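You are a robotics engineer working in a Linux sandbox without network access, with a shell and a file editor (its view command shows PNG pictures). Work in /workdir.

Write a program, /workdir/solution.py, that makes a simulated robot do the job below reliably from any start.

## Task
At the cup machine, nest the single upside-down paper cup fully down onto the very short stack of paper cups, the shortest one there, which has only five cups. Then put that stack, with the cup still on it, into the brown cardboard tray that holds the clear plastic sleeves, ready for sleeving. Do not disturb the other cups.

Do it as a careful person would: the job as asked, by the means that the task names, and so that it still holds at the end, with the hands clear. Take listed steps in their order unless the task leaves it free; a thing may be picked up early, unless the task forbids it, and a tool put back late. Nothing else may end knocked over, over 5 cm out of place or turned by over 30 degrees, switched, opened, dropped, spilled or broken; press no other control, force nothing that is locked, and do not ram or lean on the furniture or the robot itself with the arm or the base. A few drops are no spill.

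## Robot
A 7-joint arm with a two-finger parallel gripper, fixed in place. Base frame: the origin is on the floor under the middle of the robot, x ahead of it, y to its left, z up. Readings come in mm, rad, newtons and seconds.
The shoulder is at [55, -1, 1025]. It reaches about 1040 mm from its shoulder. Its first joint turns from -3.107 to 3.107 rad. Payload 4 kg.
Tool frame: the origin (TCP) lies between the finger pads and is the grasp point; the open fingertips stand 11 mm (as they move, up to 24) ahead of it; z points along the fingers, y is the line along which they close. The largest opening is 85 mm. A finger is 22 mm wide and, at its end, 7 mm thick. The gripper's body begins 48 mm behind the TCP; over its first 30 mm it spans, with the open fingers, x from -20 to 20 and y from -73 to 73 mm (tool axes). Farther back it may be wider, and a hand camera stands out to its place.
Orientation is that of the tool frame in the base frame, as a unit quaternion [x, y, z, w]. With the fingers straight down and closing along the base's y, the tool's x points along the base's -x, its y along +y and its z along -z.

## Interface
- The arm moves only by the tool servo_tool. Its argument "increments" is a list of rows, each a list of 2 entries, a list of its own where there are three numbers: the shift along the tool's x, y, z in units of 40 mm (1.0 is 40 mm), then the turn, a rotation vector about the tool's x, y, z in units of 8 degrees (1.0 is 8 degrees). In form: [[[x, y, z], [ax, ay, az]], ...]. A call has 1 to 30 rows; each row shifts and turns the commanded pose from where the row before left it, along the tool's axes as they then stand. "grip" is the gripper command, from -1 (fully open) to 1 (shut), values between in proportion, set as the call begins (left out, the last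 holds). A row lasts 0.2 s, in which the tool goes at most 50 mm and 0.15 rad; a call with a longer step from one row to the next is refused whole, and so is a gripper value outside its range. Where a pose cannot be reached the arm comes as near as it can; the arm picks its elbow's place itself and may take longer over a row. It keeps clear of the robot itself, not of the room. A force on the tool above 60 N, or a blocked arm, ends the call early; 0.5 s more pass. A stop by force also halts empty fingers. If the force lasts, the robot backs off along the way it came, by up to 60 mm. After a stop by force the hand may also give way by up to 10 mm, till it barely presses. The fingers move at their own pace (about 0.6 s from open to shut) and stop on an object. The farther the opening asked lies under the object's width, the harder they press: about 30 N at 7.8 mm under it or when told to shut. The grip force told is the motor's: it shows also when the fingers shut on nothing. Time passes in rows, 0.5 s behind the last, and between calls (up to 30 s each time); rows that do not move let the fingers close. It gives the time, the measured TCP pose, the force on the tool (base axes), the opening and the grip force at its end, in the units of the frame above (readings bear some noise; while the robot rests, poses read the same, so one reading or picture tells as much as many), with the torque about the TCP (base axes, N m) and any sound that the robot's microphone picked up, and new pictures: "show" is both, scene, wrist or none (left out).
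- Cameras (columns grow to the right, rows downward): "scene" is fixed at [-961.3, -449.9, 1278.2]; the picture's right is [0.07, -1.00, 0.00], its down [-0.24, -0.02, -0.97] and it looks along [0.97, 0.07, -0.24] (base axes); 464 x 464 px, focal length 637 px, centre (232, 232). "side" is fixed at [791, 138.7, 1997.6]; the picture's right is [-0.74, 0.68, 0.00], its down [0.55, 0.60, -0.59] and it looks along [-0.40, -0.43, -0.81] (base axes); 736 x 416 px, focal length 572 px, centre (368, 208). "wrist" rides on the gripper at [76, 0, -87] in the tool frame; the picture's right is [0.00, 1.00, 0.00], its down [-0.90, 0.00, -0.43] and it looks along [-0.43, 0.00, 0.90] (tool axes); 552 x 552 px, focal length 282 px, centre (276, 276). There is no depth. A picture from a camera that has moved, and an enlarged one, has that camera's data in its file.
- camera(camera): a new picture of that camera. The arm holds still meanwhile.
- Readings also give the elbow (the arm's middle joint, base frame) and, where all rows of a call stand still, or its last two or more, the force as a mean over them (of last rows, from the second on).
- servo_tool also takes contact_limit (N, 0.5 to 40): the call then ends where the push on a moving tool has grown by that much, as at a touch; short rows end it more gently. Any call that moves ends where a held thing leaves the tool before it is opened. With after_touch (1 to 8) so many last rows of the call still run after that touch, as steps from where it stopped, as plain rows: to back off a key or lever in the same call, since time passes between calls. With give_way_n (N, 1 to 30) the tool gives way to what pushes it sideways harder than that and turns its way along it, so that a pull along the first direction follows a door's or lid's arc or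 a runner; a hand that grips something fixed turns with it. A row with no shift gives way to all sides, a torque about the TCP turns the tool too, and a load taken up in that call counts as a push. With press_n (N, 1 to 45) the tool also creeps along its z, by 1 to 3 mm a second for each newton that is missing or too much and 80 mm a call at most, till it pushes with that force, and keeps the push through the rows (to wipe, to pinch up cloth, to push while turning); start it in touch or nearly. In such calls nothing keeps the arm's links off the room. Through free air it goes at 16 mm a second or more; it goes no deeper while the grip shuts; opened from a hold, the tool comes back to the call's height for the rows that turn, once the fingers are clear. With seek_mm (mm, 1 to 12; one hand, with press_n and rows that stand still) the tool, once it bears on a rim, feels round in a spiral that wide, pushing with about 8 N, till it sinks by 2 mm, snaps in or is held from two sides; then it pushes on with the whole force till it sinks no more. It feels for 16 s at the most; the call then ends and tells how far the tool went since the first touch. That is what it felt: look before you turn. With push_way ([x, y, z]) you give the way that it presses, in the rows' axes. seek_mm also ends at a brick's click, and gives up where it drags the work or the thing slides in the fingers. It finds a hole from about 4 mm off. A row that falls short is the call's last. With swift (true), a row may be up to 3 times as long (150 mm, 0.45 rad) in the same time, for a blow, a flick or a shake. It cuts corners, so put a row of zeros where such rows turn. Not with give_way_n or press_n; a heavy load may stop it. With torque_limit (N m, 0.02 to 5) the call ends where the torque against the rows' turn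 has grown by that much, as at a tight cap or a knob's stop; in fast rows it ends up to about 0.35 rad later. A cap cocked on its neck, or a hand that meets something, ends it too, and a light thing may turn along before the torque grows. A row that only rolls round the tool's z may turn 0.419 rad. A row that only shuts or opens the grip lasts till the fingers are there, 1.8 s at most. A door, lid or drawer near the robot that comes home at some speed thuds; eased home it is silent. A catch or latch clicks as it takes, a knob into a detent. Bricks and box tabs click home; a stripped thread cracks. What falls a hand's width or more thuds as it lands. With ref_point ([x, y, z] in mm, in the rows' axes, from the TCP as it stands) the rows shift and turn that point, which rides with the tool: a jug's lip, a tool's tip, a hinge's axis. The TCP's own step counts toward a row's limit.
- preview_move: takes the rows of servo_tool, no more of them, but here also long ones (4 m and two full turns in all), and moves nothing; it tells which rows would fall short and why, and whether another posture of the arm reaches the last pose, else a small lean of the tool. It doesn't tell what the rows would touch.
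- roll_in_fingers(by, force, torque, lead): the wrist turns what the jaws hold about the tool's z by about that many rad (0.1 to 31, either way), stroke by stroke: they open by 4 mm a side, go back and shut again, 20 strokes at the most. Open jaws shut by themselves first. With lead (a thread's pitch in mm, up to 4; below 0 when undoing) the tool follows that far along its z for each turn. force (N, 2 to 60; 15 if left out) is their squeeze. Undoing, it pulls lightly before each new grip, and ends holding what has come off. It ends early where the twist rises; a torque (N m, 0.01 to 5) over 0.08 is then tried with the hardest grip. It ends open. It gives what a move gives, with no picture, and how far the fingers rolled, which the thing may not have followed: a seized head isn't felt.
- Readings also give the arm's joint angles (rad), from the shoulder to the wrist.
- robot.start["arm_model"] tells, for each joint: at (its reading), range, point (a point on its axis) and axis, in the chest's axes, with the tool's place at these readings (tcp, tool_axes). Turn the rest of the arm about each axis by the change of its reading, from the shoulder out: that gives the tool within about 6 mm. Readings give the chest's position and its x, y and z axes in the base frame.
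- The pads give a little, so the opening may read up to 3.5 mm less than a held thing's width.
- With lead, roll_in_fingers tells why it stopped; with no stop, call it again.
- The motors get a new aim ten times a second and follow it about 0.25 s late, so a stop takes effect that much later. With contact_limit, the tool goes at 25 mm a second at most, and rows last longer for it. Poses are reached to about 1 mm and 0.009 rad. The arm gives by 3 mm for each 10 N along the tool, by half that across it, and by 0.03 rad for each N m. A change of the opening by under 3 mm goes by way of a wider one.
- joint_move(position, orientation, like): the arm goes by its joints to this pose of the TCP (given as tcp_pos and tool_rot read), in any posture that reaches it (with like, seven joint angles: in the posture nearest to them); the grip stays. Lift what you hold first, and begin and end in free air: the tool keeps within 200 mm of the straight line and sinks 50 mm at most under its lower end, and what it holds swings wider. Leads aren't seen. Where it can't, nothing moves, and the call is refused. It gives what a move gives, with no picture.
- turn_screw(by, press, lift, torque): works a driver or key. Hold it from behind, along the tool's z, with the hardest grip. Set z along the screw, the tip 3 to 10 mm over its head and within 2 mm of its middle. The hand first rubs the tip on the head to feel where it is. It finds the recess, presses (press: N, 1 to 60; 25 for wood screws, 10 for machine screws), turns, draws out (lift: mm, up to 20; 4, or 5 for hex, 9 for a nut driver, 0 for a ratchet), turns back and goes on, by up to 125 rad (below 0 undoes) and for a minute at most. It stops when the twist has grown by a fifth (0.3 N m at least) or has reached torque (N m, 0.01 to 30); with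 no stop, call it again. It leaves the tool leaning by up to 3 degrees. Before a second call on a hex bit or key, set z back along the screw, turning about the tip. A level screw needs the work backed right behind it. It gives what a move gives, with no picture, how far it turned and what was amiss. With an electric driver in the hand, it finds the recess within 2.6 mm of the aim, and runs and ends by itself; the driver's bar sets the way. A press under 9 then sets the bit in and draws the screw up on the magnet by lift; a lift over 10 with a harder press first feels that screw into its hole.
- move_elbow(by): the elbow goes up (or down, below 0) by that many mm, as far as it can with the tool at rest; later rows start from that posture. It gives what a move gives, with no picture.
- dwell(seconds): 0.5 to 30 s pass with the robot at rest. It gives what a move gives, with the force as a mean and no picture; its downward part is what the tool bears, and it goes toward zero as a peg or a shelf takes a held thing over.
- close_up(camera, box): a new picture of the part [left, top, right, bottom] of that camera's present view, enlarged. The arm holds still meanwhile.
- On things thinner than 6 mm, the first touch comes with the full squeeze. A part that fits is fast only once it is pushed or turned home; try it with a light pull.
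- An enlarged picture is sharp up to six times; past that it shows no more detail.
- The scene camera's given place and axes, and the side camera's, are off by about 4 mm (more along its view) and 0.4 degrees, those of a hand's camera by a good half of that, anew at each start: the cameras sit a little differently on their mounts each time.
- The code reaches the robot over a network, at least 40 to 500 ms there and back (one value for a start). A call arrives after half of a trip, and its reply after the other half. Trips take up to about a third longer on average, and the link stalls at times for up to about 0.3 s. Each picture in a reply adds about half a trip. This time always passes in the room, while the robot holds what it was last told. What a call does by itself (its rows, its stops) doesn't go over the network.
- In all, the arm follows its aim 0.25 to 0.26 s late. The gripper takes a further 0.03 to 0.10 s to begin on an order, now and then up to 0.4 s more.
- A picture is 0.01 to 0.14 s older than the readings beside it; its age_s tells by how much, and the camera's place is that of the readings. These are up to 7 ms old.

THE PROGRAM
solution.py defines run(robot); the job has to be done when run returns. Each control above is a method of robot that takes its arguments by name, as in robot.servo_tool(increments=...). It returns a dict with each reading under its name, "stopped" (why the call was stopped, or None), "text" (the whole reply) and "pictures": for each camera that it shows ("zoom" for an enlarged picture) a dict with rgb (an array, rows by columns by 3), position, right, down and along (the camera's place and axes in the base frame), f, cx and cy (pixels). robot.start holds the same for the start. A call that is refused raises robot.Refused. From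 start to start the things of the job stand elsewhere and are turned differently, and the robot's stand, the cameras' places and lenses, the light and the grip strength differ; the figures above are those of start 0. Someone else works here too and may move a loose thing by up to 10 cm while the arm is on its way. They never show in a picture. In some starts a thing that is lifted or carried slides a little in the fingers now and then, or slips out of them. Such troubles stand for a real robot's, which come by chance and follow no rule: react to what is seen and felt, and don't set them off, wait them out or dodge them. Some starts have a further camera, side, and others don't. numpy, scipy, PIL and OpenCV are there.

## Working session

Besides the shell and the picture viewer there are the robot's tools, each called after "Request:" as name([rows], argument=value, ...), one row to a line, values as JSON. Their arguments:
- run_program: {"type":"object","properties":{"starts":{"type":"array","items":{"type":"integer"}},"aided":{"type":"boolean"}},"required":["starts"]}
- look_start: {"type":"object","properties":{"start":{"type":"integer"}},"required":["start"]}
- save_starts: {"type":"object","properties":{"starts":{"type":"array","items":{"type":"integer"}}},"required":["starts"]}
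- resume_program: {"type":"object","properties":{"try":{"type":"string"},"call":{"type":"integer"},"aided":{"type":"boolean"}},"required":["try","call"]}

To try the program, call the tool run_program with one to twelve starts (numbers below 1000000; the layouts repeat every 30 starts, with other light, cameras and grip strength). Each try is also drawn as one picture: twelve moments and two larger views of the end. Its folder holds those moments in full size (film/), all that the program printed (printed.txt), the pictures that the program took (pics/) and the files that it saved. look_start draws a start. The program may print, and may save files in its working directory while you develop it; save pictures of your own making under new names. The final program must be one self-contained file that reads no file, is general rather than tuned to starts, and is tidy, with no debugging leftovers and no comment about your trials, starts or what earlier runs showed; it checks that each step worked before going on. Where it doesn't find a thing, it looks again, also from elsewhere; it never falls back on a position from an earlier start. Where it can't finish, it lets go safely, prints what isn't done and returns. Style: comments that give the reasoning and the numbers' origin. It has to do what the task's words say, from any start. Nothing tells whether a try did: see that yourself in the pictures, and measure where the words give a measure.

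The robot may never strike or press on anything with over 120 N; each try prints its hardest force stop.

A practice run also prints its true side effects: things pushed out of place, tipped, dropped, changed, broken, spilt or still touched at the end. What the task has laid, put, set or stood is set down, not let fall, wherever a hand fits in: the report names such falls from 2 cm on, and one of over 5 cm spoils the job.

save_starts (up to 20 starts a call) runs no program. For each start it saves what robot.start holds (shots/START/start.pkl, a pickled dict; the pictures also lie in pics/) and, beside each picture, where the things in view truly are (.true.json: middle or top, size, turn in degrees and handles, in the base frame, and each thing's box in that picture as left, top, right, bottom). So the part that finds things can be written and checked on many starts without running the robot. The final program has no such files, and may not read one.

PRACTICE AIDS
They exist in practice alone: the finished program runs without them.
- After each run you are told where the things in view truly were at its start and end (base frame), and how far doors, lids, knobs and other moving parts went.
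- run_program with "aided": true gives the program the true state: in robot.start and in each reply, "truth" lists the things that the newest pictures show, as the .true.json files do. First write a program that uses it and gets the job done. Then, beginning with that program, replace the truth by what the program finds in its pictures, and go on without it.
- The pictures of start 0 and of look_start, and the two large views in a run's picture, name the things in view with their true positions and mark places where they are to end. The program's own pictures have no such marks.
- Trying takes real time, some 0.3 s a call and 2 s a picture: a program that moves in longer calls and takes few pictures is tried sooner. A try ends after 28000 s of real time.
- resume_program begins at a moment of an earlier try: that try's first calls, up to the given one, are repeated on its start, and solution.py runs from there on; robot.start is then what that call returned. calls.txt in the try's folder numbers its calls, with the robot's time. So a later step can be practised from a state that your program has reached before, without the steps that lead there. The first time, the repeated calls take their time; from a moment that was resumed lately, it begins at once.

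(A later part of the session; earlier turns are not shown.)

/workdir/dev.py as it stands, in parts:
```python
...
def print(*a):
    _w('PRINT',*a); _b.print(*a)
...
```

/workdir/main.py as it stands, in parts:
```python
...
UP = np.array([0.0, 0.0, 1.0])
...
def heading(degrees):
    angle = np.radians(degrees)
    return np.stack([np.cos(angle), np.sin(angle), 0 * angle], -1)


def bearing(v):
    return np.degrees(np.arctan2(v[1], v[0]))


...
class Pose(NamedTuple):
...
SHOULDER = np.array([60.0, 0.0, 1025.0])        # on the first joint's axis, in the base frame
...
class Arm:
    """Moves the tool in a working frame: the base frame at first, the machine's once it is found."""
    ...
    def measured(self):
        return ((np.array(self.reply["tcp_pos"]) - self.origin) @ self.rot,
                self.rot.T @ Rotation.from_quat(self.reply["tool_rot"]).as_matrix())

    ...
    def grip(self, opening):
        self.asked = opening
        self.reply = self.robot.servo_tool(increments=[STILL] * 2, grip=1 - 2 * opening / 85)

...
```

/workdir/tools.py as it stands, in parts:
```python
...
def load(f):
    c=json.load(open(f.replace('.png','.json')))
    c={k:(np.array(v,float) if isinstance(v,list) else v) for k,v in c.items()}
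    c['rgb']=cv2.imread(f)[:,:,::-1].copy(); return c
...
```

```bash
cd /workdir && sed -n 420,900p main.py
```

```text
        total = count = 0
        edges = outline(feet, np.broadcast_to(axes, feet.shape), np.reshape(height, (-1, 1, 1)), view.eye)
        for points, out, along, seen, brighter in edges:
            pixels = view.project(points)
            normal = 1j * ((view.project(points + along) - pixels) @ (1, 1j))
            normal *= np.sign((normal.conj() * ((view.project(points + out) - pixels) @ (1, 1j))).real)
            g = read(slope, pixels)
            fall = -(g * normal.conj()).real / (abs(normal) + 1e-9)
            fall = np.maximum(fall, 0 if brighter else -0.5 * fall)
            weight = np.broadcast_to(seen, points.shape)[..., 0]
            # An edge counts by its direction and, only up to a contrast of some 15 %, by its strength.
            total = total + (weight * fall ** 2 / (abs(g) + 1e-6) / (abs(g) + 0.05)).sum(1)
            count = count + weight.sum(1)
        return total / count
    return score


FITS = 0.5      # true outlines score 0.6 to 0.85, chance ones stay under 0.4


def fit_outline(view, shape, tries, steps):
    """Fit the parameters that shape turns into feet, axes and heights.  A blurred picture picks one
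    of the tries; a sharp one is then searched round it, since the closed end has several edges
    close together and a plain climb may settle on the wrong one."""
    coarse, fine = outline_score(view, 2.5), outline_score(view, 1.0)
    fit, _ = best_of(lambda fits: coarse(*shape(fits)), tries)
    fit, _ = best_of(lambda fits: fine(*shape(fits)), fit + grid(*[span(4, 1)] * len(steps)) * steps)
    return climb(lambda fits: fine(*shape(fits)), fit, np.array(steps) / 2)


def find_standing(view, cups, reach):
    """The standing cups within reach of where they were, or None."""
    def shape(fits):
        return fits, UP, cups.height
    foot, value = fit_outline(view, shape, cups.foot + grid(span(reach, 2), span(reach, 2), [0]), (0.8, 0.8, 0.8))
    return cups._replace(foot=foot) if value > FITS else None


def find_hold(view, hold):
    """The hold as the picture shows it, or None.  Flat pads let the cups shift and swing only in
    their own plane."""
    def shape(fits):
        axes = np.stack([-np.sin(np.radians(fits[:, 3])), 0 * fits[:, 3], -np.cos(np.radians(fits[:, 3]))], -1)
        return view.tcp + fits[:, :3] @ view.tool.T, axes @ view.tool.T, hold.height
    tries = (*hold.foot, hold.tilt) + grid(span(14, 2), [0], span(14, 2), span(15, 3))
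    fit, value = fit_outline(view, shape, tries, (0.8, 0.4, 0.8, 1))
    return hold._replace(foot=fit[:3], tilt=fit[3]) if value > FITS else None


# ------------------------------------------------------------------------------------------ the arm

SHOULDER = np.array([60.0, 0.0, 1025.0])        # on the first joint's axis, in the base frame
WRIST_BEHIND_TCP = 309.5                        # from the arm model, as is the stretched arm's 735 mm
CAMERA_ON_HAND = np.array([76.0, 0.0, -87.0])
STILL = [[0, 0, 0], [0, 0, 0]]


class Arm:
    """Moves the tool in a working frame: the base frame at first, the machine's once it is found."""

    def __init__(self, robot):
        self.robot = robot
        self.rot, self.origin, self.eye_shift = np.eye(3), np.zeros(3), np.zeros(3)
        self.reply = robot.start
        self.asked = 85.0
        self.aim = self.measured()      # rows add to the commanded pose, so that is tracked

    def reframe(self, rot, origin):
        """Change to a frame given in the present one."""
        self.aim = (self.aim[0] - origin) @ rot, rot.T @ self.aim[1]
        self.rot, self.origin = self.rot @ rot, self.origin + self.rot @ origin

    def measured(self):
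        return ((np.array(self.reply["tcp_pos"]) - self.origin) @ self.rot,
                self.rot.T @ Rotation.from_quat(self.reply["tool_rot"]).as_matrix())

    @property
    def pose(self):
        at, axes = self.aim
        az = bearing(axes[:, 1]) - 90
        return Pose(at, az, np.degrees(np.arctan2(axes[:, 2] @ heading(az), -axes[2, 2])))

    @property
    def shoulder(self):
        return (SHOULDER - self.origin) @ self.rot

    @property
    def holding(self):
        """Empty fingers arrive at the opening asked for and then press no more."""
        return self.reply["gripper_force"] > 3 and self.reply["opening"] > self.asked + 2

    def twist(self, pose):
        """az counted from the direction straight away from the robot, where the last joint ends."""
        return (pose.az - bearing(pose.at - self.shoulder)) % 360

    def reaches(self, pose):
        stretch = np.linalg.norm(pose.backed(WRIST_BEHIND_TCP).at - self.shoulder)
        return 280 < stretch < 720 and 40 < self.twist(pose) < 320

    def path(self, poses, step):
        """Poses from the present one through the given ones, a row's length apart.  The hand turns
        the way round that keeps the last joint off its end."""
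        dense = []
        for a, b in zip([self.pose, *poses], poses):
            swing = (bearing(b.at - self.shoulder) - bearing(a.at - self.shoulder) + 180) % 360 - 180
            turn, lean = self.twist(b) - self.twist(a) + swing, b.tilt - a.tilt
            rows = int(np.ceil(max(np.linalg.norm(b.at - a.at) / step, np.hypot(turn, lean) / 7, 0.1)))
            dense += [Pose(a.at + (b.at - a.at) * t, a.az + turn * t, a.tilt + lean * t)
                      for t in np.arange(1, rows + 1) / rows]
        return dense

    def move(self, *poses, step=35, **options):
        """Go through the poses; gives the reason if the robot stopped on the way."""
        rows, (at, axes) = [], self.aim
        for pose in self.path(poses, step):
            turn = Rotation.from_matrix(axes.T @ pose.axes).as_rotvec(degrees=True)
            rows.append([((pose.at - at) @ axes / 40).tolist(), (turn / 8).tolist()])
            at, axes = pose.at, pose.axes
        for first in range(0, len(rows), 30):
            self.reply = self.robot.servo_tool(increments=rows[first:first + 30], **options)
            if self.reply["stopped"]:
                self.aim = self.measured()
                return self.reply["stopped"]
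        self.aim = at, axes
        return None

    def go(self, *poses, step=35, **options):
        """A move that has to arrive."""
        stopped = self.move(*poses, step=step, **options)
        if stopped or np.linalg.norm(self.measured()[0] - poses[-1].at) > 12:
            self.aim = self.measured()
            raise Setback(stopped or "the arm fell short")

    def settle(self, pose, **options):
        """Go to a pose and take out what the servo leaves, which can be 2 or 3 mm."""
        self.go(pose, step=20, **options)
        for _ in range(2):
            if np.linalg.norm(self.measured()[0] - pose.at) > 1:
                self.aim = self.measured()
                self.go(pose, **options)

    def grip(self, opening):
        self.asked = opening
        self.reply = self.robot.servo_tool(increments=[STILL] * 2, grip=1 - 2 * opening / 85)

    def look(self):
        """A picture is a little older than its readings, so the arm first comes to rest."""
        self.reply = self.robot.servo_tool(increments=[STILL], show="wrist")
        if not self.reply["pictures"]:
            self.reply = self.robot.camera(camera="wrist")
        return View(self.reply["pictures"]["wrist"], self)

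    def unwind(self, pose):
        """From the start, go to a nearby pose with the elbow up and the wrist joints in mid-range."""
        roll = np.degrees(self.reply["joint angles"][6])
        self.reply = self.robot.servo_tool(increments=[[[0, 0, 0], [0, 0, roll / 10 / 8]]] * 10)
        like = [np.radians(bearing(pose.at - SHOULDER)), 0.2, 0, 1.3, 0, 1.6, 0]
        try:
            self.reply = self.robot.joint_move(position=pose.at.tolist(), like=like,
                                               orientation=Rotation.from_matrix(pose.axes).as_quat().tolist())
        except self.robot.Refused:
            pass                        # the servo gets there too, only with the elbow where it is
        self.aim = self.measured()
        self.go(pose)


# ------------------------------------------------------------------------------------------ the job

def camera_pose(x, y, z, az, tilt=-30):
    """The pose that puts the camera at a point; at a tilt of -25 it looks straight down."""
    return Pose(np.array([x, y, z]) - tool_axes(az, tilt) @ CAMERA_ON_HAND, az, tilt)


# Survey poses over the ledge, from its left end to the tray, with the fingers well above the guard.
GUARD_VIEWS = [camera_pose(-140, 330, 1280, 180), camera_pose(-110, 240, 1280, 240),
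               camera_pose(-110, 150, 1280, 120)]
LEDGE_VIEWS = [camera_pose(-140, 330, 1280, 180), camera_pose(-100, 130, 1280, 180),
               camera_pose(-180, -60, 1280, 180), camera_pose(-120, -220, 1280, 180),
               camera_pose(-190, -370, 1280, 180)]
HIGH = 1170.0                                   # the TCP's height in those poses
COMPASS = np.arange(0, 360, 10)


class Job:
    def __init__(self, robot):
        self.arm = Arm(robot)
        self.cup = self.stack = self.tray = self.hold = None
        self.others = []                        # the tall stacks, as obstacles
        self.nested = False

    # Planning

    def obstacles(self, *wanted):
        """All that the hand must keep off: everything but the cups it is after."""
        loose = [cups.obstacle for cups in (self.cup, self.stack)
                 if cups and not any(cups is other for other in wanted)]
        return MACHINE + self.others + loose + ([] if self.tray is None else tray_walls(self.tray))

    def clearest(self, options, obstacles, stages=lambda pose: [pose]):
        """The pose that leaves the open hand the most room in all its stages, or None if each is out
        of reach or within 2 mm of something.  Among equals, the one that needs the least turning."""
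        best, lowest = None, np.inf
        hand = hand_points(OPEN)
        for pose in options:
            if all(map(self.arm.reaches, stages(pose))):
                room = gaps(hand, stages(pose), obstacles)
                cost = (np.maximum(30 - room, 0) ** 2).sum()
                cost += 0.3 * abs(self.arm.twist(pose) - self.arm.twist(self.arm.pose))
                if room.min() > 2 and cost < lowest:
                    best, lowest = pose, cost
        return best

    def grasp_pose(self, cups, hold, foot=None):
        foot = cups.foot if foot is None else foot
        return self.clearest([hold.pose(foot, az) for az in COMPASS], self.obstacles(cups),
                             lambda pose: [pose, pose.backed(30), pose.backed(70)])

    def nest_pose(self, hold):
        seat = self.stack.foot + (NESTED - CUP) * UP
        return self.clearest([hold.pose(seat, az) for az in np.arange(0, 360, 5)], self.obstacles(self.stack),
                             lambda pose: [pose, pose.shifted(25 * UP), pose.shifted(55 * UP)])

    def travel(self, goal):
        """Go to a pose by the lowest route, drawn back from the machine if need be, that keeps 25 mm
        from everything that neither of its ends is nearer to."""
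        start, obstacles = self.arm.pose, self.obstacles()
        points = load_points(self.hold) if self.hold else hand_points(self.arm.asked)
        needed = np.minimum(gaps(points, [start, goal], obstacles), 25) - 1
        lowest = max(start.at[2], goal.at[2])
        routes = [[goal]] + [
            [end._replace(at=np.array([min(end.at[0], back), end.at[1], z])) for end in (start, goal)] + [goal]
            for z in np.arange(lowest, max(lowest, HIGH) + 1, 35) for back in (np.inf, -120, -190)]
        for route in routes:
            if all(map(self.arm.reaches, route[1:-1])) and all(
                    (gaps(points, [pose], obstacles) >= needed).all() for pose in self.arm.path(route, 20)):
                self.arm.go(*route)
                return self.check_hand()
        raise Setback("no clear way for the hand")

    # Looking

    def find_machine(self):
        """Sweep the camera round the robot, at the start pose's radius, until the guard shows."""
        arm = self.arm

        def lookout(direction):
            return Pose(SHOULDER + 380 * heading(direction) + 175 * UP, direction + 180, -45)

        arm.grip(85)
        now = bearing(arm.pose.at - SHOULDER)
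        arm.unwind(lookout(now))
        for direction in (0, 40, -40, 80, -80, 120, -120, 20, -20, 60, -60):
            arm.go(*map(lookout, np.linspace(now, direction, int(abs(direction - now) / 10) + 2)))
            now = direction
            place, value, _ = find_guard(arm.look())
            if value > 0.45:                    # other yellow things reach about 0.3
                break
        else:
            raise Setback("the machine's yellow guard is nowhere to be seen")
        self.enter_frame(place)
        views = []
        for pose in GUARD_VIEWS:
            arm.go(pose)
            views.append(arm.look())
        place, arm.eye_shift = refine_guard(views)
        self.enter_frame(place)

    def enter_frame(self, guard):
        rot = turn_z(guard[2])
        self.arm.reframe(rot, np.append(guard[:2], 0) - rot @ GUARD_MIDDLE)

    def in_tray(self, point):
        x, y, _ = (point - np.append(self.tray[:2], 0)) @ turn_z(self.tray[2])
        return abs(x) < 115 and -90 < y < 75

    def floor_under(self, point):
        return DECK if point[0] > 0 and point[1] > 0 else SLEEVES if self.in_tray(point) else LEDGE

    def survey(self, shift):
        """Find the tray and all cups afresh.  The single cup and the short stack are told from the
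        other stacks, which are 130 mm high or more, by their height above what they stand on."""
        self.arm.grip(85)
        views = []
        for pose in LEDGE_VIEWS:
            self.travel(pose.shifted(shift))
            views.append(self.arm.look())
        self.tray, value = find_tray(views[-1], np.append(views[-1].eye[:2] + (80, 0), 0), 150)
        if value < 0.3:
            self.tray = None
            raise Setback("the tray is not to be seen")
        self.cup = self.stack = None
        self.others = []
        for top in find_tops(views):
            foot = np.append(top[:2], self.floor_under(top))
            height = top[2] - foot[2]
            if abs(height - CUP) < 10 and not self.cup:
                self.cup = Cups(foot, UP, CUP)
            elif abs(height - STACK) < 11 and not self.stack:
                self.stack = Cups(foot, UP, STACK)
            elif height > CUP / 2:
                self.others.append(bar(top, top, RIM_RADIUS + 3, top[2] + 5))    # they lean a little
        self.nested = self.nested and not self.cup
        if not self.stack or not (self.cup or self.nested):
            raise Setback("the single cup is not to be seen" if self.stack else "the short stack is not to be seen")
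        if self.nested:
            self.stack = self.stack._replace(height=NESTED)

    def look_again(self, view, cups):
        """Where the cups are in this view; someone may have moved them by up to 100 mm."""
        found = find_standing(view, cups, 12) or find_standing(view, cups, 110)
        if not found:
            raise Setback("the cups are no longer where they were")
        return found

    def check_hand(self):
        if self.hold and not self.arm.holding:
            raise Setback("the cups slipped out of the fingers")

    def check_hold(self, view):
        self.check_hand()
        self.hold = find_hold(view, self.hold) or self.hold

    # Handling

    def pick(self, name, holds):
        """Close the fingers on self.cup or self.stack, with the first of the holds that has room."""
        self.arm.grip(OPEN)
        for _ in range(4):
            cups = getattr(self, name)
            for hold in holds:
                pose = self.grasp_pose(cups, hold)
                if pose:
                    break
            else:
                raise Setback(f"no room for the fingers at the {name}")
            self.travel(pose.backed(70))
            seen = self.look_again(self.arm.look(), cups)
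            setattr(self, name, seen)
            if np.linalg.norm(seen.foot - cups.foot) < 6:
                break
        else:
            raise Setback(f"the {name} does not stay in place")
        pose = hold.pose(np.append(seen.foot[:2], cups.foot[2]), pose.az)
        self.arm.settle(pose.backed(45))
        self.arm.settle(pose, contact_limit=5)
        # The squeeze is about 4 N for each mm under the width, but grippers differ: a weak one is
        # sent on to its limit, which it reaches 8 mm under.
        self.arm.grip(hold.width - 5.5)
        if self.arm.holding and self.arm.reply["gripper_force"] < 20:
            self.arm.grip(hold.width - 9)
        if not self.arm.holding or abs(self.arm.reply["opening"] - hold.width) > 3.5:
            raise Setback(f"the fingers missed the {name}")
        self.hold = hold
        setattr(self, name, None)

    def lower(self, foot, az, force):
        """Lower the held cups toward foot until they touch; gives where their foot came to rest."""
        touched = self.arm.move(self.hold.pose(foot - 10 * UP, az), step=5, contact_limit=force)
        self.check_hand()
        if not touched:
            raise Setback("nothing was felt under the cups")
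        at, axes = self.arm.measured()
        return at + axes @ self.hold.foot

    def release(self):
        self.hold = None
        self.arm.grip(OPEN)
        self.arm.go(self.arm.pose.backed(70), step=20)

    def nest(self):
        arm = self.arm
        self.pick("cup", [hold for hold in CUP_HOLDS if self.nest_pose(hold)])
        arm.go(arm.pose.shifted(60 * UP))
        for _ in range(4):
            # From beside the stack, one picture shows both it and the held cup, so what is left of
            # the camera's error drops out of the step from one to the other.
            seated = self.nest_pose(self.hold)
            beside = seated and self.clearest(
                [seated.shifted(55 * UP + side * seated.axes[:, 1]) for side in (55, -55)], self.obstacles())
            if not beside:
                raise Setback("no room for the hand at the stack")
            self.travel(beside)
            view = arm.look()
            self.check_hold(view)
            before, self.stack = self.stack, self.look_again(view, self.stack)
            if np.linalg.norm(self.stack.foot - before.foot) > 10:
                continue
            seat = self.stack.foot + (NESTED - CUP) * UP
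            arm.settle(self.hold.pose(self.stack.foot + (STACK + 7) * UP, seated.az))
            if abs(self.lower(seat, seated.az, 6)[2] - seat[2]) < 3:
                break
            arm.go(self.hold.pose(self.stack.foot + (STACK + 10) * UP, seated.az), step=10)
        else:
            raise Setback("the cup does not go fully down on the stack")
        self.stack = Cups(np.append(self.stack.foot[:2], before.foot[2]), UP, NESTED)
        self.nested = True
        self.draw_forward()
        self.release()

    def draw_forward(self):
        """With the fingers still on its top cup, slide the stack to where it can be gripped low."""
        stack = self.stack
        if stack.foot[2] != DECK or stack.foot[0] > 70:
            return
        start = self.arm.pose.shifted(1.5 * UP)         # takes the pressure off the deck
        self.arm.go(start, start.shifted(DECK_FRONT - stack.foot), step=5)
        self.stack = stack._replace(foot=DECK_FRONT)

    def deliver(self):
        arm = self.arm
        self.pick("stack", STACK_HOLDS)
        arm.go(arm.pose.shifted(12 * UP), step=10)
        arm.go(arm.pose.backed(50))
        for _ in range(3):
            spot = np.append(self.tray[:2], SLEEVES) + 10 * heading(self.tray[2])
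            pose = self.clearest([self.hold.pose(spot, az) for az in COMPASS], self.obstacles(),
                                 lambda pose: [pose, pose.backed(70), pose.shifted(150 * UP)])
            if not pose:
                raise Setback("no room for the hand in the tray")
            self.travel(pose.shifted(150 * UP))
            view = arm.look()
            self.check_hold(view)
            tray, value = find_tray(view, self.tray, 110)
            if value < 0.15:
                raise Setback("the tray is no longer where it was")
            moved, self.tray = np.hypot(*(tray - self.tray)[:2]), tray
            if moved < 15:
                break
        arm.go(self.hold.pose(spot + 30 * UP, pose.az))
        foot = self.lower(spot, pose.az, 3)
        if abs(foot[2] - SLEEVES) > 15:
            raise Setback("the stack met something above the sleeves")
        self.release()
        self.stack = self.look_again(arm.look(), Cups(foot, UP, NESTED))
        if not self.in_tray(self.stack.foot):
            raise Setback("the stack is not in the tray")

    def free_hand(self):
        """After a setback: put down what is held, and rise clear."""
        self.hold = None
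        self.arm.move(self.arm.pose)
        self.arm.grip(OPEN)
        self.arm.move(self.arm.pose.backed(60))

    def work(self):
        self.find_machine()
        for attempt in range(6):
            try:
                self.survey(attempt % 2 * np.array([-30.0, 25.0, 0.0]))
                if not self.nested:
                    self.nest()
                if not self.in_tray(self.stack.foot):
                    self.deliver()
                self.travel(LEDGE_VIEWS[3])
                return
            except Setback as why:
                print("Setback:", why)
                self.free_hand()
        raise Setback("too many setbacks")


def run(robot):
    job = Job(robot)
    try:
        job.work()
        print("Done: the cup is nested on the short stack, and the stack stands in the tray.")
    except Setback as why:
        print("Not done:", "the stack is not in the tray" if job.nested else "the cup is not nested", f"({why}).")
```

```bash
cd /workdir && cat dev.py mk.sh dv.py exp.py
```

```text
# ===== dev wrapper =====
import pickle as _pk, builtins as _b, time as _t, traceback as _tb
_LOG=open('log.txt','w'); _V=[]; _S={}
def _w(*a):
    _LOG.write(' '.join(map(str,a))+'\n'); _LOG.flush()
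def print(*a):
    _w('PRINT',*a); _b.print(*a)
def _f(x):
    if isinstance(x,(Cups,Hold,Pose)): return type(x).__name__+'('+','.join(_f(v) for v in x)+')'
    if isinstance(x,np.ndarray): return '['+' '.join('%.1f'%v for v in x.ravel())+']' if x.size<8 else '..'
    if isinstance(x,(float,np.floating)): return '%.2f'%x
    if isinstance(x,(tuple,list)): return '('+','.join(_f(v) for v in x)+')' if len(x)<8 else '<%d>'%len(x)
    if isinstance(x,(str,int,bool)) or x is None: return str(x)[:70]
    return '_'
def _truth(arm):
    s=''
    if 'R' not in _S: return s
    for t in arm.reply.get('truth') or []:
        c=(np.array(t['centre'])-_S['o'])@_S['R']
        k=None
        if t['name']=='paper cup stack' and max(t['size'])<100: k='st'
        if t['name']=='top cup' and (43<c[1]<350 or c[1]<-300 or c[2]<820): k='cup'
        if k: s+=f" | {k} {_f(c)} t{t['tilt']}"
    return s
def _wrapf(name):
    f=globals()[name]
    def g(*a,**k):
        t=_t.process_time(); r=f(*a,**k); _w('   ',name,_f(r),'%.1fs'%(_t.process_time()-t)); return r
    globals()[name]=g
for _n in ('find_guard','refine_guard','find_tray','find_tops','fit_outline','find_lying'):
    if _n in globals(): _wrapf(_n)
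def _wrapm(cls,name,before):
    f=getattr(cls,name)
    def g(s,*a,**k):
        if before: _w('==',name,*[_f(x) for x in a])
        r=f(s,*a,**k)
        if cls is Arm:
            q=s.reply
            _w('  ',name,_f(s.measured()[0]),'az%.0f t%.0f'%(s.pose.az%360,s.pose.tilt),'op',q['opening'],q['gripper_force'],'T',q['time'],(q['stopped'] or '')[:70],('#%d'%len(_V)+_truth(s)) if name=='look' else '')
            if name=='look':
                _V.append(dict(pic=dict(q['pictures']['wrist']),tcp_pos=q['tcp_pos'],tool_rot=q['tool_rot'],rot=s.rot,origin=s.origin,eye_shift=s.eye_shift,truth=q.get('truth'),S=dict(_S),hold=tuple(_S['job'].hold or ())))
                _V[-1]['S'].pop('job')
        return r
    setattr(cls,name,g)
for _n in ('move','grip','look','unwind'): _wrapm(Arm,_n,False)
for _n in ('find_machine','survey','pick','nest','draw_forward','deliver','free_hand','release','lower','stand_up','set_aside'):
    if hasattr(Job,_n): _wrapm(Job,_n,True)
_init=Job.__init__
def _i(s,robot): _init(s,robot); _S['job']=s
Job.__init__=_i
_run=run
def run(robot):
    tr=[t for t in robot.start.get('truth') or [] if t['name']=='cardboard tray']
    if tr:
        _S['R']=turn_z(tr[0]['yaw']+90); _S['o']=np.array(tr[0]['centre'])*[1,1,0]+_S['R']@[97,387,0]
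    try:
        _run(robot)
    except BaseException:
        _w(_tb.format_exc()); raise
    finally:
        a=_S['job'].arm
        if tr: _w('frame error at stack',_f((a.origin+a.rot@[40,85,0]-_S['o'])@_S['R']-[40,85,0]),'yaw %.2f'%bearing((_S['R'].T@a.rot)[:,0]))
        _w('FRAME',_f(a.origin),'%.2f'%bearing(a.rot[:,0]),_f(a.eye_shift))
        _pk.dump(_V,open('views.pkl','wb'))
#!/bin/sh
cd /workdir && cat main.py dev.py $1 > solution.py && python -m py_compile solution.py
import pickle,numpy as np,cv2,types,importlib
import main as m
from tools import sheet
from scipy.spatial.transform import Rotation
def raw(run): return pickle.load(open(f'runs/{run}/views.pkl','rb'))
def view(e,frame=None):
    f=frame or e
    a=m.Arm(types.SimpleNamespace(start=e)); a.rot,a.origin,a.eye_shift=f['rot'],f['origin'],f['eye_shift']
    return m.View(e['pic'],a)
def views(run): return [view(e) for e in raw(run)]
def bgr(v): return v.rgb[:,:,::-1].astype(np.uint8).copy()
def draw(v,foot,axis,h,im=None):
    im=bgr(v) if im is None else im
    for pts,out,along,seen,br in m.outline(np.array(foot,float)[None],np.array(axis,float)[None],np.reshape(h,(-1,1,1)),v.eye):
        if np.all(seen):
            for u,w in v.project(pts)[0]: cv2.circle(im,(int(round(u)),int(round(w))),1,(0,255,0),-1)
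    return im

def run(robot):
    a=Arm(robot); a.grip(85)
    p=Pose(np.array([440.,0,1200]),180,-45)
    now=bearing(a.pose.at-SHOULDER)
    a.unwind(Pose(SHOULDER+380*heading(now)+175*UP,now+180,-45)); _b.print(a.reply['joint angles'])
    a.go(*[Pose(SHOULDER+380*heading(d)+175*UP,d+180,-45) for d in np.linspace(now,0,8)])
    a.go(Pose(np.array([400.,0,1100]),90,20))
    g=a.pose
    r=robot.preview_move(increments=[[((np.array([20.,0,0])@g.axes)/40).tolist(),[0,0,0]]]*25)
    _b.print({k:v for k,v in r.items() if k not in('pictures','truth')})
    _b.print([round(float(np.linalg.norm(g.shifted([20*i,0,0]).backed(309.5).at-SHOULDER))) for i in range(12,22)])
    def e(n): _b.print(n,(a.measured()[0]-a.aim[0]).round(1),end='; ')
    for d in ([30,0,0],[0,0,-40],[0,30,0],[-30,-30,40]):
        a.go(a.pose.shifted(d),step=20); e('mv')
        for i in range(2): a.go(a.pose); e('0')
        a.go(a.pose.shifted([1,0,0])); e('1')
        a.go(a.pose.shifted([0,1,0])); e('1')
        a.go(a.pose.shifted([0,0,-5]),step=1); e('slow')
        _b.print()
```

View /workdir/start0/pics/000_side.png

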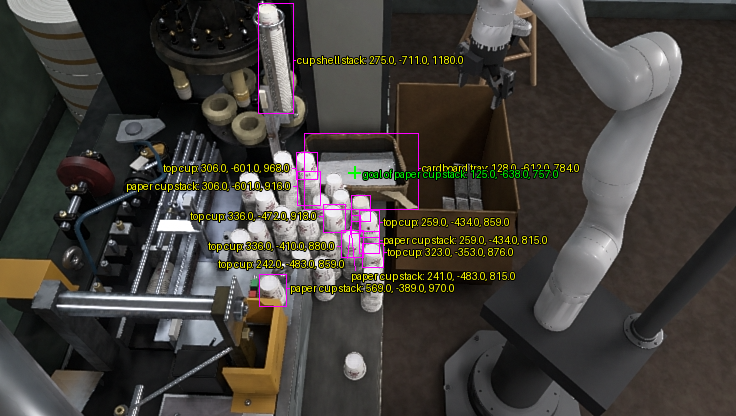

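```bash
cd /workdir && ls runs | tail -30; cat runs/009_start4/log.txt | cut -c1-170; ls runs/009_start4; python - <<'E'
import pickle,glob
for s in range(30):
    try: d=pickle.load(open(f'shots/{s}/start.pkl','rb'))
    except Exception as e: print(s,e); continue
    print(s,d['tcp_pos'],d['joint angles'],d['elbow'])
E
```

```text
006_start0
006_start19
007_start10
007_start11
007_start12
007_start14
007_start2
007_start3
007_start4
007_start5
007_start6
007_start7
007_start8
007_start9
008_start12
008_start13
008_start15
008_start16
008_start17
008_start18
008_start2
008_start20
008_start4
008_start5
008_start6
008_start8
009_start19
009_start4
010_start2
011_start2
== find_machine
   grip [-64.1 -370.8 1117.0] az0 t0 op 85.4 0.0 T 1.1  
   unwind [-64.1 -370.8 1117.0] az0 t0 op 85.4 0.0 T 1.1  
   move [-60.4 -360.1 1200.9] az72 t-45 op 85.4 0.0 T 4.7  
   move [440.9 4.4 1201.1] az180 t-45 op 85.4 0.0 T 10.2  
   look [440.9 3.8 1201.0] az180 t-45 op 85.4 0.0 T 11.1  #0 | st [27.5 82.5 970.0] t0
    find_guard ([610.9 -325.9 -44.3],0.40,..) 0.6s
   move [348.6 244.6 1202.9] az220 t-45 op 85.4 0.1 T 14.9  
   look [349.0 244.1 1202.8] az220 t-45 op 85.4 0.0 T 15.8  #1 | st [27.5 82.5 970.0] t0
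    find_guard (None,0,None) 0.0s
   move [351.3 -244.3 1199.4] az140 t-45 op 85.4 0.1 T 20.6  
   look [351.6 -243.8 1199.5] az140 t-45 op 85.4 0.0 T 21.5  #2 | st [27.5 82.5 970.0] t0
    find_guard ([609.5 -326.5 -45.0],0.64,..) 0.6s
   move [-163.3 329.8 1164.2] az180 t-30 op 85.4 0.1 T 24.7  
   look [-163.1 330.0 1164.2] az180 t-30 op 85.4 0.0 T 25.7  #3 | st [27.5 82.5 970.0] t0 | cup [-111.1 156.1 775.0] t0
   move [-121.8 220.2 1166.4] az240 t-30 op 85.4 0.0 T 28.4  
   look [-121.8 220.2 1166.3] az240 t-30 op 85.4 0.0 T 29.3  #4 | st [27.5 82.5 970.0] t0 | cup [-111.1 156.1 775.0] t0
   move [-121.9 170.2 1165.5] az120 t-30 op 85.4 0.1 T 33.9  
   look [-121.9 169.9 1165.8] az120 t-30 op 85.4 0.0 T 34.8  #5 | st [27.5 82.5 970.0] t0 | cup [-111.1 156.1 775.0] t0
    find_guard ([45.5 209.6 0.4],0.72,..) 0.5s
    find_guard ([46.1 208.1 -0.3],0.75,..) 0.2s
    find_guard ([47.5 208.5 -0.1],0.72,..) 0.5s
    refine_guard ([47.4 208.1 0.2],[2.4 0.6 -0.6]) 2.3s
== survey [-0.0 0.0 0.0]
   grip [-124.4 169.4 1165.8] az120 t-30 op 85.4 0.0 T 38.4  
   move [-163.1 329.9 1165.2] az180 t-30 op 85.4 0.1 T 41.0  
   look [-162.8 329.3 1165.2] az180 t-30 op 85.4 0.0 T 42.0  #6 | st [27.5 82.5 970.0] t0 | cup [-111.1 156.1 775.0] t0
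   move [-123.1 127.8 1165.4] az180 t-30 op 85.4 0.1 T 44.1  
   look [-123.1 128.2 1165.5] az180 t-30 op 85.4 0.1 T 45.0  #7 | st [27.5 82.5 970.0] t0
   move [-203.5 -59.3 1164.0] az180 t-30 op 85.4 0.1 T 47.1  
   look [-203.4 -59.1 1164.2] az180 t-30 op 85.4 0.0 T 48.1  #8 | st [27.5 82.5 970.0] t0
   move [-139.3 -220.1 1166.1] az180 t-30 op 85.4 0.0 T 50.1  
   look [-139.7 -219.7 1166.1] az180 t-30 op 85.4 0.2 T 51.1  #9 | st [27.5 82.5 970.0] t0
   move [-211.2 -369.8 1164.9] az180 t-30 op 85.4 0.0 T 53.0  
   look [-211.1 -369.5 1164.7] az180 t-30 op 85.4 0.0 T 54.0  #10 | st [27.5 82.5 970.0] t0
    find_tray ([-95.2 -396.4 0.5],0.62) 0.8s
    find_tops <20> 22.7s
== nest
== pick cup (Hold([13.0 0.0 35.7],20,50.00,45.50),Hold([-20.6 0.0 32.3],-40,50.00,45.50))
   grip [-211.1 -369.5 1164.7] az180 t-30 op 60.0 0.0 T 79.2  
   move [-104.5 179.3 856.0] az260 t20 op 60.0 0.0 T 86.0  
   look [-104.3 179.4 856.4] az260 t20 op 60.4 0.0 T 87.0  #11 | st [27.5 82.5 970.0] t0 | cup [-111.1 156.1 775.0] t0
    fit_outline ([-110.1 157.4 750.7],0.81) 0.1s
   move [-107.5 173.9 830.5] az260 t20 op 60.4 0.1 T 88.4  
   move [-107.3 172.2 830.7] az260 t20 op 59.9 0.2 T 89.3  
   move [-110.2 157.5 788.1] az260 t20 op 59.9 0.0 T 91.9  
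   grip [-110.2 157.8 788.4] az260 t20 op 45.2 14.8 T 93.3  
   grip [-110.2 157.8 788.4] az260 t20 op 45.2 27.4 T 94.6  
   move [-109.4 154.4 847.0] az260 t20 op 45.2 26.3 T 95.8  
   move [-116.4 154.4 1031.5] az260 t19 op 36.5 0.2 T 98.1 stopped in row 7: the held thing left the tool; the commanded pose is  
PRINT Setback: stopped in row 7: the held thing left the tool; the commanded pose is now the measured one
== free_hand
   move [-115.8 154.8 1029.3] az260 t19 op 36.5 0.0 T 99.1  
   grip [-116.0 154.8 1029.1] az260 t19 op 60.3 0.1 T 100.4  
   move [-112.2 174.0 1084.4] az260 t19 op 60.3 0.0 T 101.6  
== survey [-30.0 25.0 0.0]
   grip [-112.4 174.3 1084.8] az260 t19 op 85.0 0.0 T 102.9  
   move [-191.2 356.0 1164.2] az180 t-30 op 85.0 0.0 T 106.5  
   look [-191.2 356.3 1164.2] az180 t-30 op 85.0 0.1 T 107.5  #12 | st [27.5 82.5 970.0] t0 | cup [-112.6 154.6 775.0] t0
   move [-153.9 158.0 1165.3] az180 t-30 op 85.0 0.0 T 109.8  
   look [-153.9 157.9 1165.3] az180 t-30 op 85.0 0.0 T 110.7  #13 | st [27.5 82.5 970.0] t0 | cup [-112.6 154.6 775.0] t0
   move [-232.8 -34.6 1166.3] az180 t-30 op 85.0 0.0 T 112.8  
   look [-232.7 -34.8 1166.4] az180 t-30 op 85.0 0.1 T 113.8  #14 | st [27.5 82.5 970.0] t0
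   move [-171.8 -194.4 1164.2] az180 t-30 op 85.0 0.0 T 115.8  
   look [-172.3 -194.5 1164.0] az180 t-30 op 85.0 0.1 T 116.8  #15 | st [27.5 82.5 970.0] t0
   move [-242.3 -345.9 1163.2] az180 t-30 op 85.0 0.0 T 118.7  
   look [-242.3 -345.5 1163.1] az180 t-30 op 85.0 0.1 T 119.7  #16 | st [27.5 82.5 970.0] t0
    find_tray ([-95.1 -396.2 0.5],0.62) 1.0s
    find_tops <18> 22.8s
== nest
== pick cup (Hold([13.0 0.0 35.7],20,50.00,45.50),Hold([-20.6 0.0 32.3],-40,50.00,45.50))
   grip [-242.2 -345.4 1163.2] az180 t-30 op 60.5 0.0 T 145.3  
   move [-108.0 176.9 852.5] az260 t20 op 60.5 0.1 T 151.8  
   look [-109.0 176.8 852.7] az260 t20 op 60.5 0.1 T 152.8  #17 | st [27.5 82.5 970.0] t0 | cup [-112.6 154.6 775.0] t0
    fit_outline ([-111.9 155.9 750.8],0.81) 0.0s
   move [-111.2 168.9 828.0] az260 t20 op 60.5 0.1 T 154.1  
   move [-108.7 171.3 829.8] az260 t20 op 60.5 0.1 T 155.1  
   move [-110.0 157.0 787.6] az260 t20 op 60.5 0.0 T 157.7  
   move [-111.4 157.3 788.8] az260 t20 op 60.5 0.1 T 158.6  
   move [-112.8 155.7 787.8] az260 t20 op 60.5 0.1 T 159.5  
   grip [-112.6 155.7 788.1] az260 t20 op 45.7 17.7 T 160.9  
   grip [-112.6 155.7 788.1] az260 t20 op 45.7 35.0 T 162.2  
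   move [-113.4 155.9 847.3] az260 t20 op 45.7 35.0 T 163.4  
   move [-24.3 70.5 1053.1] az100 t20 op 45.7 35.0 T 171.6  
   look [-24.3 70.2 1053.5] az100 t20 op 45.7 34.5 T 172.5  #18 | st [27.5 82.5 970.0] t0 | cup [-25.6 70.5 1041.0] t2
    fit_outline ([11.4 0.2 34.7 17.4],0.62) 0.4s
    fit_outline ([28.2 82.6 935.7],0.77) 0.1s
   move [28.9 82.2 1048.4] az100 t17 op 45.7 34.4 T 174.5  
   move [28.5 82.8 1050.6] az100 t17 op 45.7 34.0 T 175.4  
== lower [28.2 82.6 960.7] _ 6
   move [27.7 83.6 998.3] az100 t17 op 45.7 34.9 T 178.9 stopped in row 13: the force on the tool changed by as much as was ask 
== draw_forward
   move [25.9 86.0 998.8] az100 t17 op 45.7 34.7 T 180.0  
== release
   grip [25.8 85.8 999.5] az100 t17 op 60.5 0.1 T 181.4  
   move [29.0 65.7 1065.2] az100 t17 op 60.5 0.0 T 182.9  
== deliver
== pick stack (Hold([-14.8 0.0 24.7],-45,75.00,50),Hold([11.3 0.0 31.0],20,75.00,50))
   grip [29.0 65.8 1065.5] az100 t17 op 60.5 0.1 T 184.1  
   move [-30.9 85.9 1011.8] az180 t-45 op 60.5 0.0 T 188.6  
   look [-30.8 85.3 1012.1] az180 t-45 op 60.5 0.1 T 189.6  #19 | st [24.6 83.9 970.0] t0 | cup [24.6 83.9 985.0] t0
    fit_outline ([25.4 85.6 936.6],0.72) 0.0s
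   move [-13.6 86.0 993.9] az180 t-45 op 60.5 0.0 T 191.0  
   move [-13.0 85.8 995.0] az180 t-45 op 60.5 0.1 T 192.0  
   move [19.4 86.0 965.4] az180 t-45 op 60.5 0.0 T 194.6  
   move [18.0 85.6 961.8] az180 t-45 op 60.5 0.2 T 195.5  
   move [18.6 84.4 962.7] az180 t-45 op 60.5 0.0 T 196.5  
   grip [18.3 84.5 963.0] az180 t-45 op 50.0 17.9 T 197.8  
   grip [18.3 84.5 963.1] az180 t-45 op 50.0 34.7 T 199.0  
   move [17.6 85.4 975.4] az180 t-45 op 50.0 34.8 T 200.2  
   move [-18.1 85.3 1011.1] az180 t-45 op 50.0 34.6 T 201.5  
   move [-90.9 -399.2 938.4] az190 t-45 op 50.0 34.1 T 207.9  
   look [-90.5 -398.7 938.6] az190 t-45 op 50.0 34.3 T 208.8  #20 | st [-85.0 -399.0 946.0] t3 | cup [-86.4 -399.0 961.0] t3
    fit_outline ([-18.4 -1.2 23.2 -46.1],0.69) 0.3s
    find_tray ([-98.1 -394.0 0.5],0.33) 0.3s
   move [-88.1 -399.0 819.9] az190 t-46 op 50.0 34.1 T 211.3  
== lower [-85.1 -396.1 761.0] _ 3
   move [-87.7 -398.8 790.2] az190 t-46 op 50.0 33.6 T 213.6 stopped in row 8: the force on the tool changed by as much as was aske 
== release
   grip [-87.8 -398.9 790.0] az190 t-46 op 59.8 0.1 T 214.9  
   move [-136.5 -407.6 836.8] az190 t-46 op 59.8 0.0 T 216.5  
   look [-136.3 -407.6 836.8] az190 t-46 op 59.8 0.1 T 217.4  #21 | st [-81.4 -399.7 797.0] t1 | cup [-81.4 -399.7 812.0] t1
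    fit_outline ([-83.4 -390.9 763.0],0.22) 0.1s
    fit_outline ([-56.1 -385.9 756.8],0.35) 0.4s
PRINT Setback: the cups are no longer where they were
== free_hand
   move [-136.3 -407.6 836.8] az190 t-46 op 59.8 0.0 T 219.0  
   grip [-136.3 -407.6 836.8] az190 t-46 op 59.8 0.1 T 220.2  
   move [-178.7 -414.8 878.0] az190 t-46 op 59.8 0.1 T 221.3  
== survey [-0.0 0.0 0.0]
   grip [-178.7 -415.3 877.9] az190 t-46 op 84.8 0.1 T 222.7  
   move [-163.7 330.0 1167.6] az180 t-30 op 84.8 0.0 T 228.2  
   look [-163.9 329.6 1167.7] az180 t-30 op 84.8 0.1 T 229.2  #22 | st [-81.4 -399.7 797.0] t1
   move [-123.2 128.7 1163.7] az180 t-30 op 84.8 0.1 T 231.3  
   look [-123.2 129.2 1164.0] az180 t-30 op 84.8 0.1 T 232.3  #23 | st [-81.4 -399.7 797.0] t1
   move [-203.0 -60.5 1165.2] az180 t-30 op 84.8 0.0 T 234.4  
   look [-203.1 -59.8 1165.3] az180 t-30 op 84.8 0.0 T 235.4  #24 | st [-81.4 -399.7 797.0] t1
   move [-143.0 -219.5 1168.4] az180 t-30 op 84.8 0.1 T 238.1  
   look [-143.0 -219.5 1168.6] az180 t-30 op 84.8 0.1 T 239.8  #25 | st [-81.4 -399.7 797.0] t1
   move [-212.6 -370.6 1167.3] az180 t-30 op 84.8 0.1 T 241.9  
   look [-212.6 -370.7 1167.2] az180 t-30 op 84.8 0.1 T 242.8  #26 | st [-81.4 -399.7 797.0] t1 | cup [-81.4 -399.7 812.0] t1
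    find_tray ([-95.2 -396.5 0.5],0.66) 0.8s
    find_tops <19> 21.3s
   move [-141.0 -219.5 1166.8] az180 t-30 op 84.8 0.0 T 266.9  
PRINT Done: the cup is nested on the short stack, and the stack stands in the tray.
frame error at stack [-1.3 -0.3 0.0] yaw 0.21
FRAME [434.2 -442.6 0.0] -44.79 [2.4 0.6 -0.6]
calls.txt
film
film.png
log.txt
pics
printed.txt
solution.py
views.pkl
0 [-10.7, -376.0, 1149.6] [-1.428, 0.164, 0.414, 1.358, -0.066, 1.634, -1.309] [67.0, -73.9, 1436.6]
1 [-67.0, -370.2, 1117.0] [-1.904, 0.185, 0.002, 1.424, 0.0, 1.532, -1.236] [32.5, -70.5, 1437.6]
2 [376.5, 2.3, 1161.4] [-1.969, -0.447, -1.269, 1.459, -0.438, 1.801, -2.517] [124.1, 177.7, 1397.6]
3 [384.8, 251.8, 1171.6] [0.632, 0.241, -0.033, 1.178, 0.009, 1.723, 2.477] [145.4, 54.6, 1431.8]
4 [-64.0, -370.8, 1117.0] [-1.895, 0.183, 0.003, 1.426, 0.0, 1.532, -1.244] [29.9, -72.5, 1437.2]
5 [285.2, -245.4, 1144.9] [-0.81, 0.044, 0.023, 1.497, -0.002, 1.6, -2.309] [69.2, -16.3, 1442.5]
6 [385.5, -250.3, 1155.0] [-0.422, 0.234, 0.328, 1.248, -0.075, 1.67, -2.409] [150.3, -45.3, 1434.6]
7 [456.7, -53.1, 1117.2] [0.799, 0.602, 1.714, 1.428, -0.609, 1.77, -2.335] [238.4, 165.1, 1368.4]
8 [279.4, -252.1, 1205.4] [-0.4, 0.059, 0.506, 1.293, -0.03, 1.796, -2.243] [83.4, -18.9, 1442.7]
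9 [43.9, -373.7, 1145.7] [-1.258, 0.141, 0.435, 1.396, -0.059, 1.616, -1.456] [73.1, -59.3, 1439.4]
10 [375.2, 32.4, 1184.6] [1.939, -0.394, 1.274, 1.428, 0.389, 1.815, 2.552] [122.6, -143.5, 1415.9]
11 [363.7, 240.1, 1161.8] [0.653, 0.178, -0.016, 1.288, 0.003, 1.674, 2.473] [121.5, 43.7, 1440.1]
12 [272.6, -259.2, 1152.1] [-0.869, 0.049, 0.021, 1.468, -0.002, 1.623, -2.251] [68.7, -21.2, 1443.4]
13 [238.3, -291.0, 1196.6] [-0.642, 0.073, 0.431, 1.307, -0.031, 1.768, -2.075] [81.4, -25.6, 1445.0]
14 [250.6, -280.5, 1215.8] [-0.501, 0.079, 0.543, 1.241, -0.042, 1.833, -2.108] [89.5, -21.7, 1445.5]
15 [372.5, -269.4, 1156.9] [-0.513, 0.239, 0.279, 1.234, -0.066, 1.677, -2.363] [143.4, -56.6, 1432.4]
16 [403.9, 169.2, 1117.2] [-0.093, 0.227, -0.707, 1.429, 0.147, 1.538, 2.536] [150.1, -14.8, 1438.0]
17 [350.3, 137.2, 1201.4] [0.445, 0.033, 0.007, 1.328, 0.0, 1.782, 2.704] [77.1, -1.4, 1445.4]
18 [349.1, -298.9, 1157.4] [-0.628, 0.248, 0.248, 1.22, -0.061, 1.682, -2.278] [139.7, -65.8, 1432.7]
19 [370.5, 272.2, 1160.6] [0.689, 0.243, -0.037, 1.211, 0.009, 1.688, 2.417] [141.6, 61.1, 1433.9]
20 [-9.7, -376.2, 1117.0] [-1.758, 0.164, 0.002, 1.45, 0.0, 1.527, -1.384] [41.9, -66.6, 1439.4]
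21 [-63.2, -370.9, 1166.7] [-1.632, 0.187, 0.344, 1.271, -0.063, 1.693, -1.18] [48.7, -82.7, 1437.7]
22 [389.8, -244.1, 1117.4] [-0.295, 0.234, 0.463, 1.379, -0.103, 1.55, -2.395] [155.3, -35.8, 1430.4]
23 [22.7, -375.6, 1150.1] [-1.309, 0.152, 0.447, 1.372, -0.066, 1.634, -1.395] [68.7, -66.8, 1439.8]
24 [195.4, -321.6, 1143.5] [-1.176, 0.082, 0.0, 1.461, 0.0, 1.599, -1.965] [68.2, -34.2, 1445.7]
25 [426.0, -164.3, 1117.3] [-0.068, 0.211, 0.468, 1.407, -0.098, 1.543, -2.611] [152.4, -11.7, 1433.5]
26 [215.5, -308.2, 1117.0] [-1.075, 0.073, 0.035, 1.553, -0.003, 1.513, -2.032] [68.7, -29.7, 1443.5]
27 [158.7, -341.1, 1116.9] [-1.276, 0.098, 0.019, 1.527, -0.002, 1.517, -1.847] [65.7, -39.3, 1444.9]
28 [350.6, -136.5, 1167.5] [-0.253, 0.014, 0.197, 1.456, -0.003, 1.67, -2.691] [66.9, -9.0, 1447.0]
29 [381.2, -257.3, 1117.1] [-0.312, 0.241, 0.494, 1.375, -0.113, 1.553, -2.346] [156.2, -34.8, 1432.5]
```

```bash
cd /workdir && cat > exp.py <<'E'

def run(robot):
    a=Arm(robot); a.grip(85)
    def lookout(d): return Pose(SHOULDER+380*heading(d)+175*UP,d+180,-45)
    now=bearing(a.pose.at-SHOULDER)
    for d in (now,now/2,0):
        pose=lookout(d)
        like=[np.radians(d),0.2,0,1.3,0,1.6,0]
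        try:
            a.reply=robot.joint_move(position=pose.at.tolist(),like=like,orientation=Rotation.from_matrix(pose.axes).as_quat().tolist())
            _b.print(round(d),a.reply['joint angles'],a.reply['time'],a.reply['stopped'],(a.measured()[0]-pose.at).round(1))
        except robot.Refused as e:
            _b.print(round(d),'REF',str(e)[:300])
E
./mk.sh exp.py
```

```text
(no output)
```

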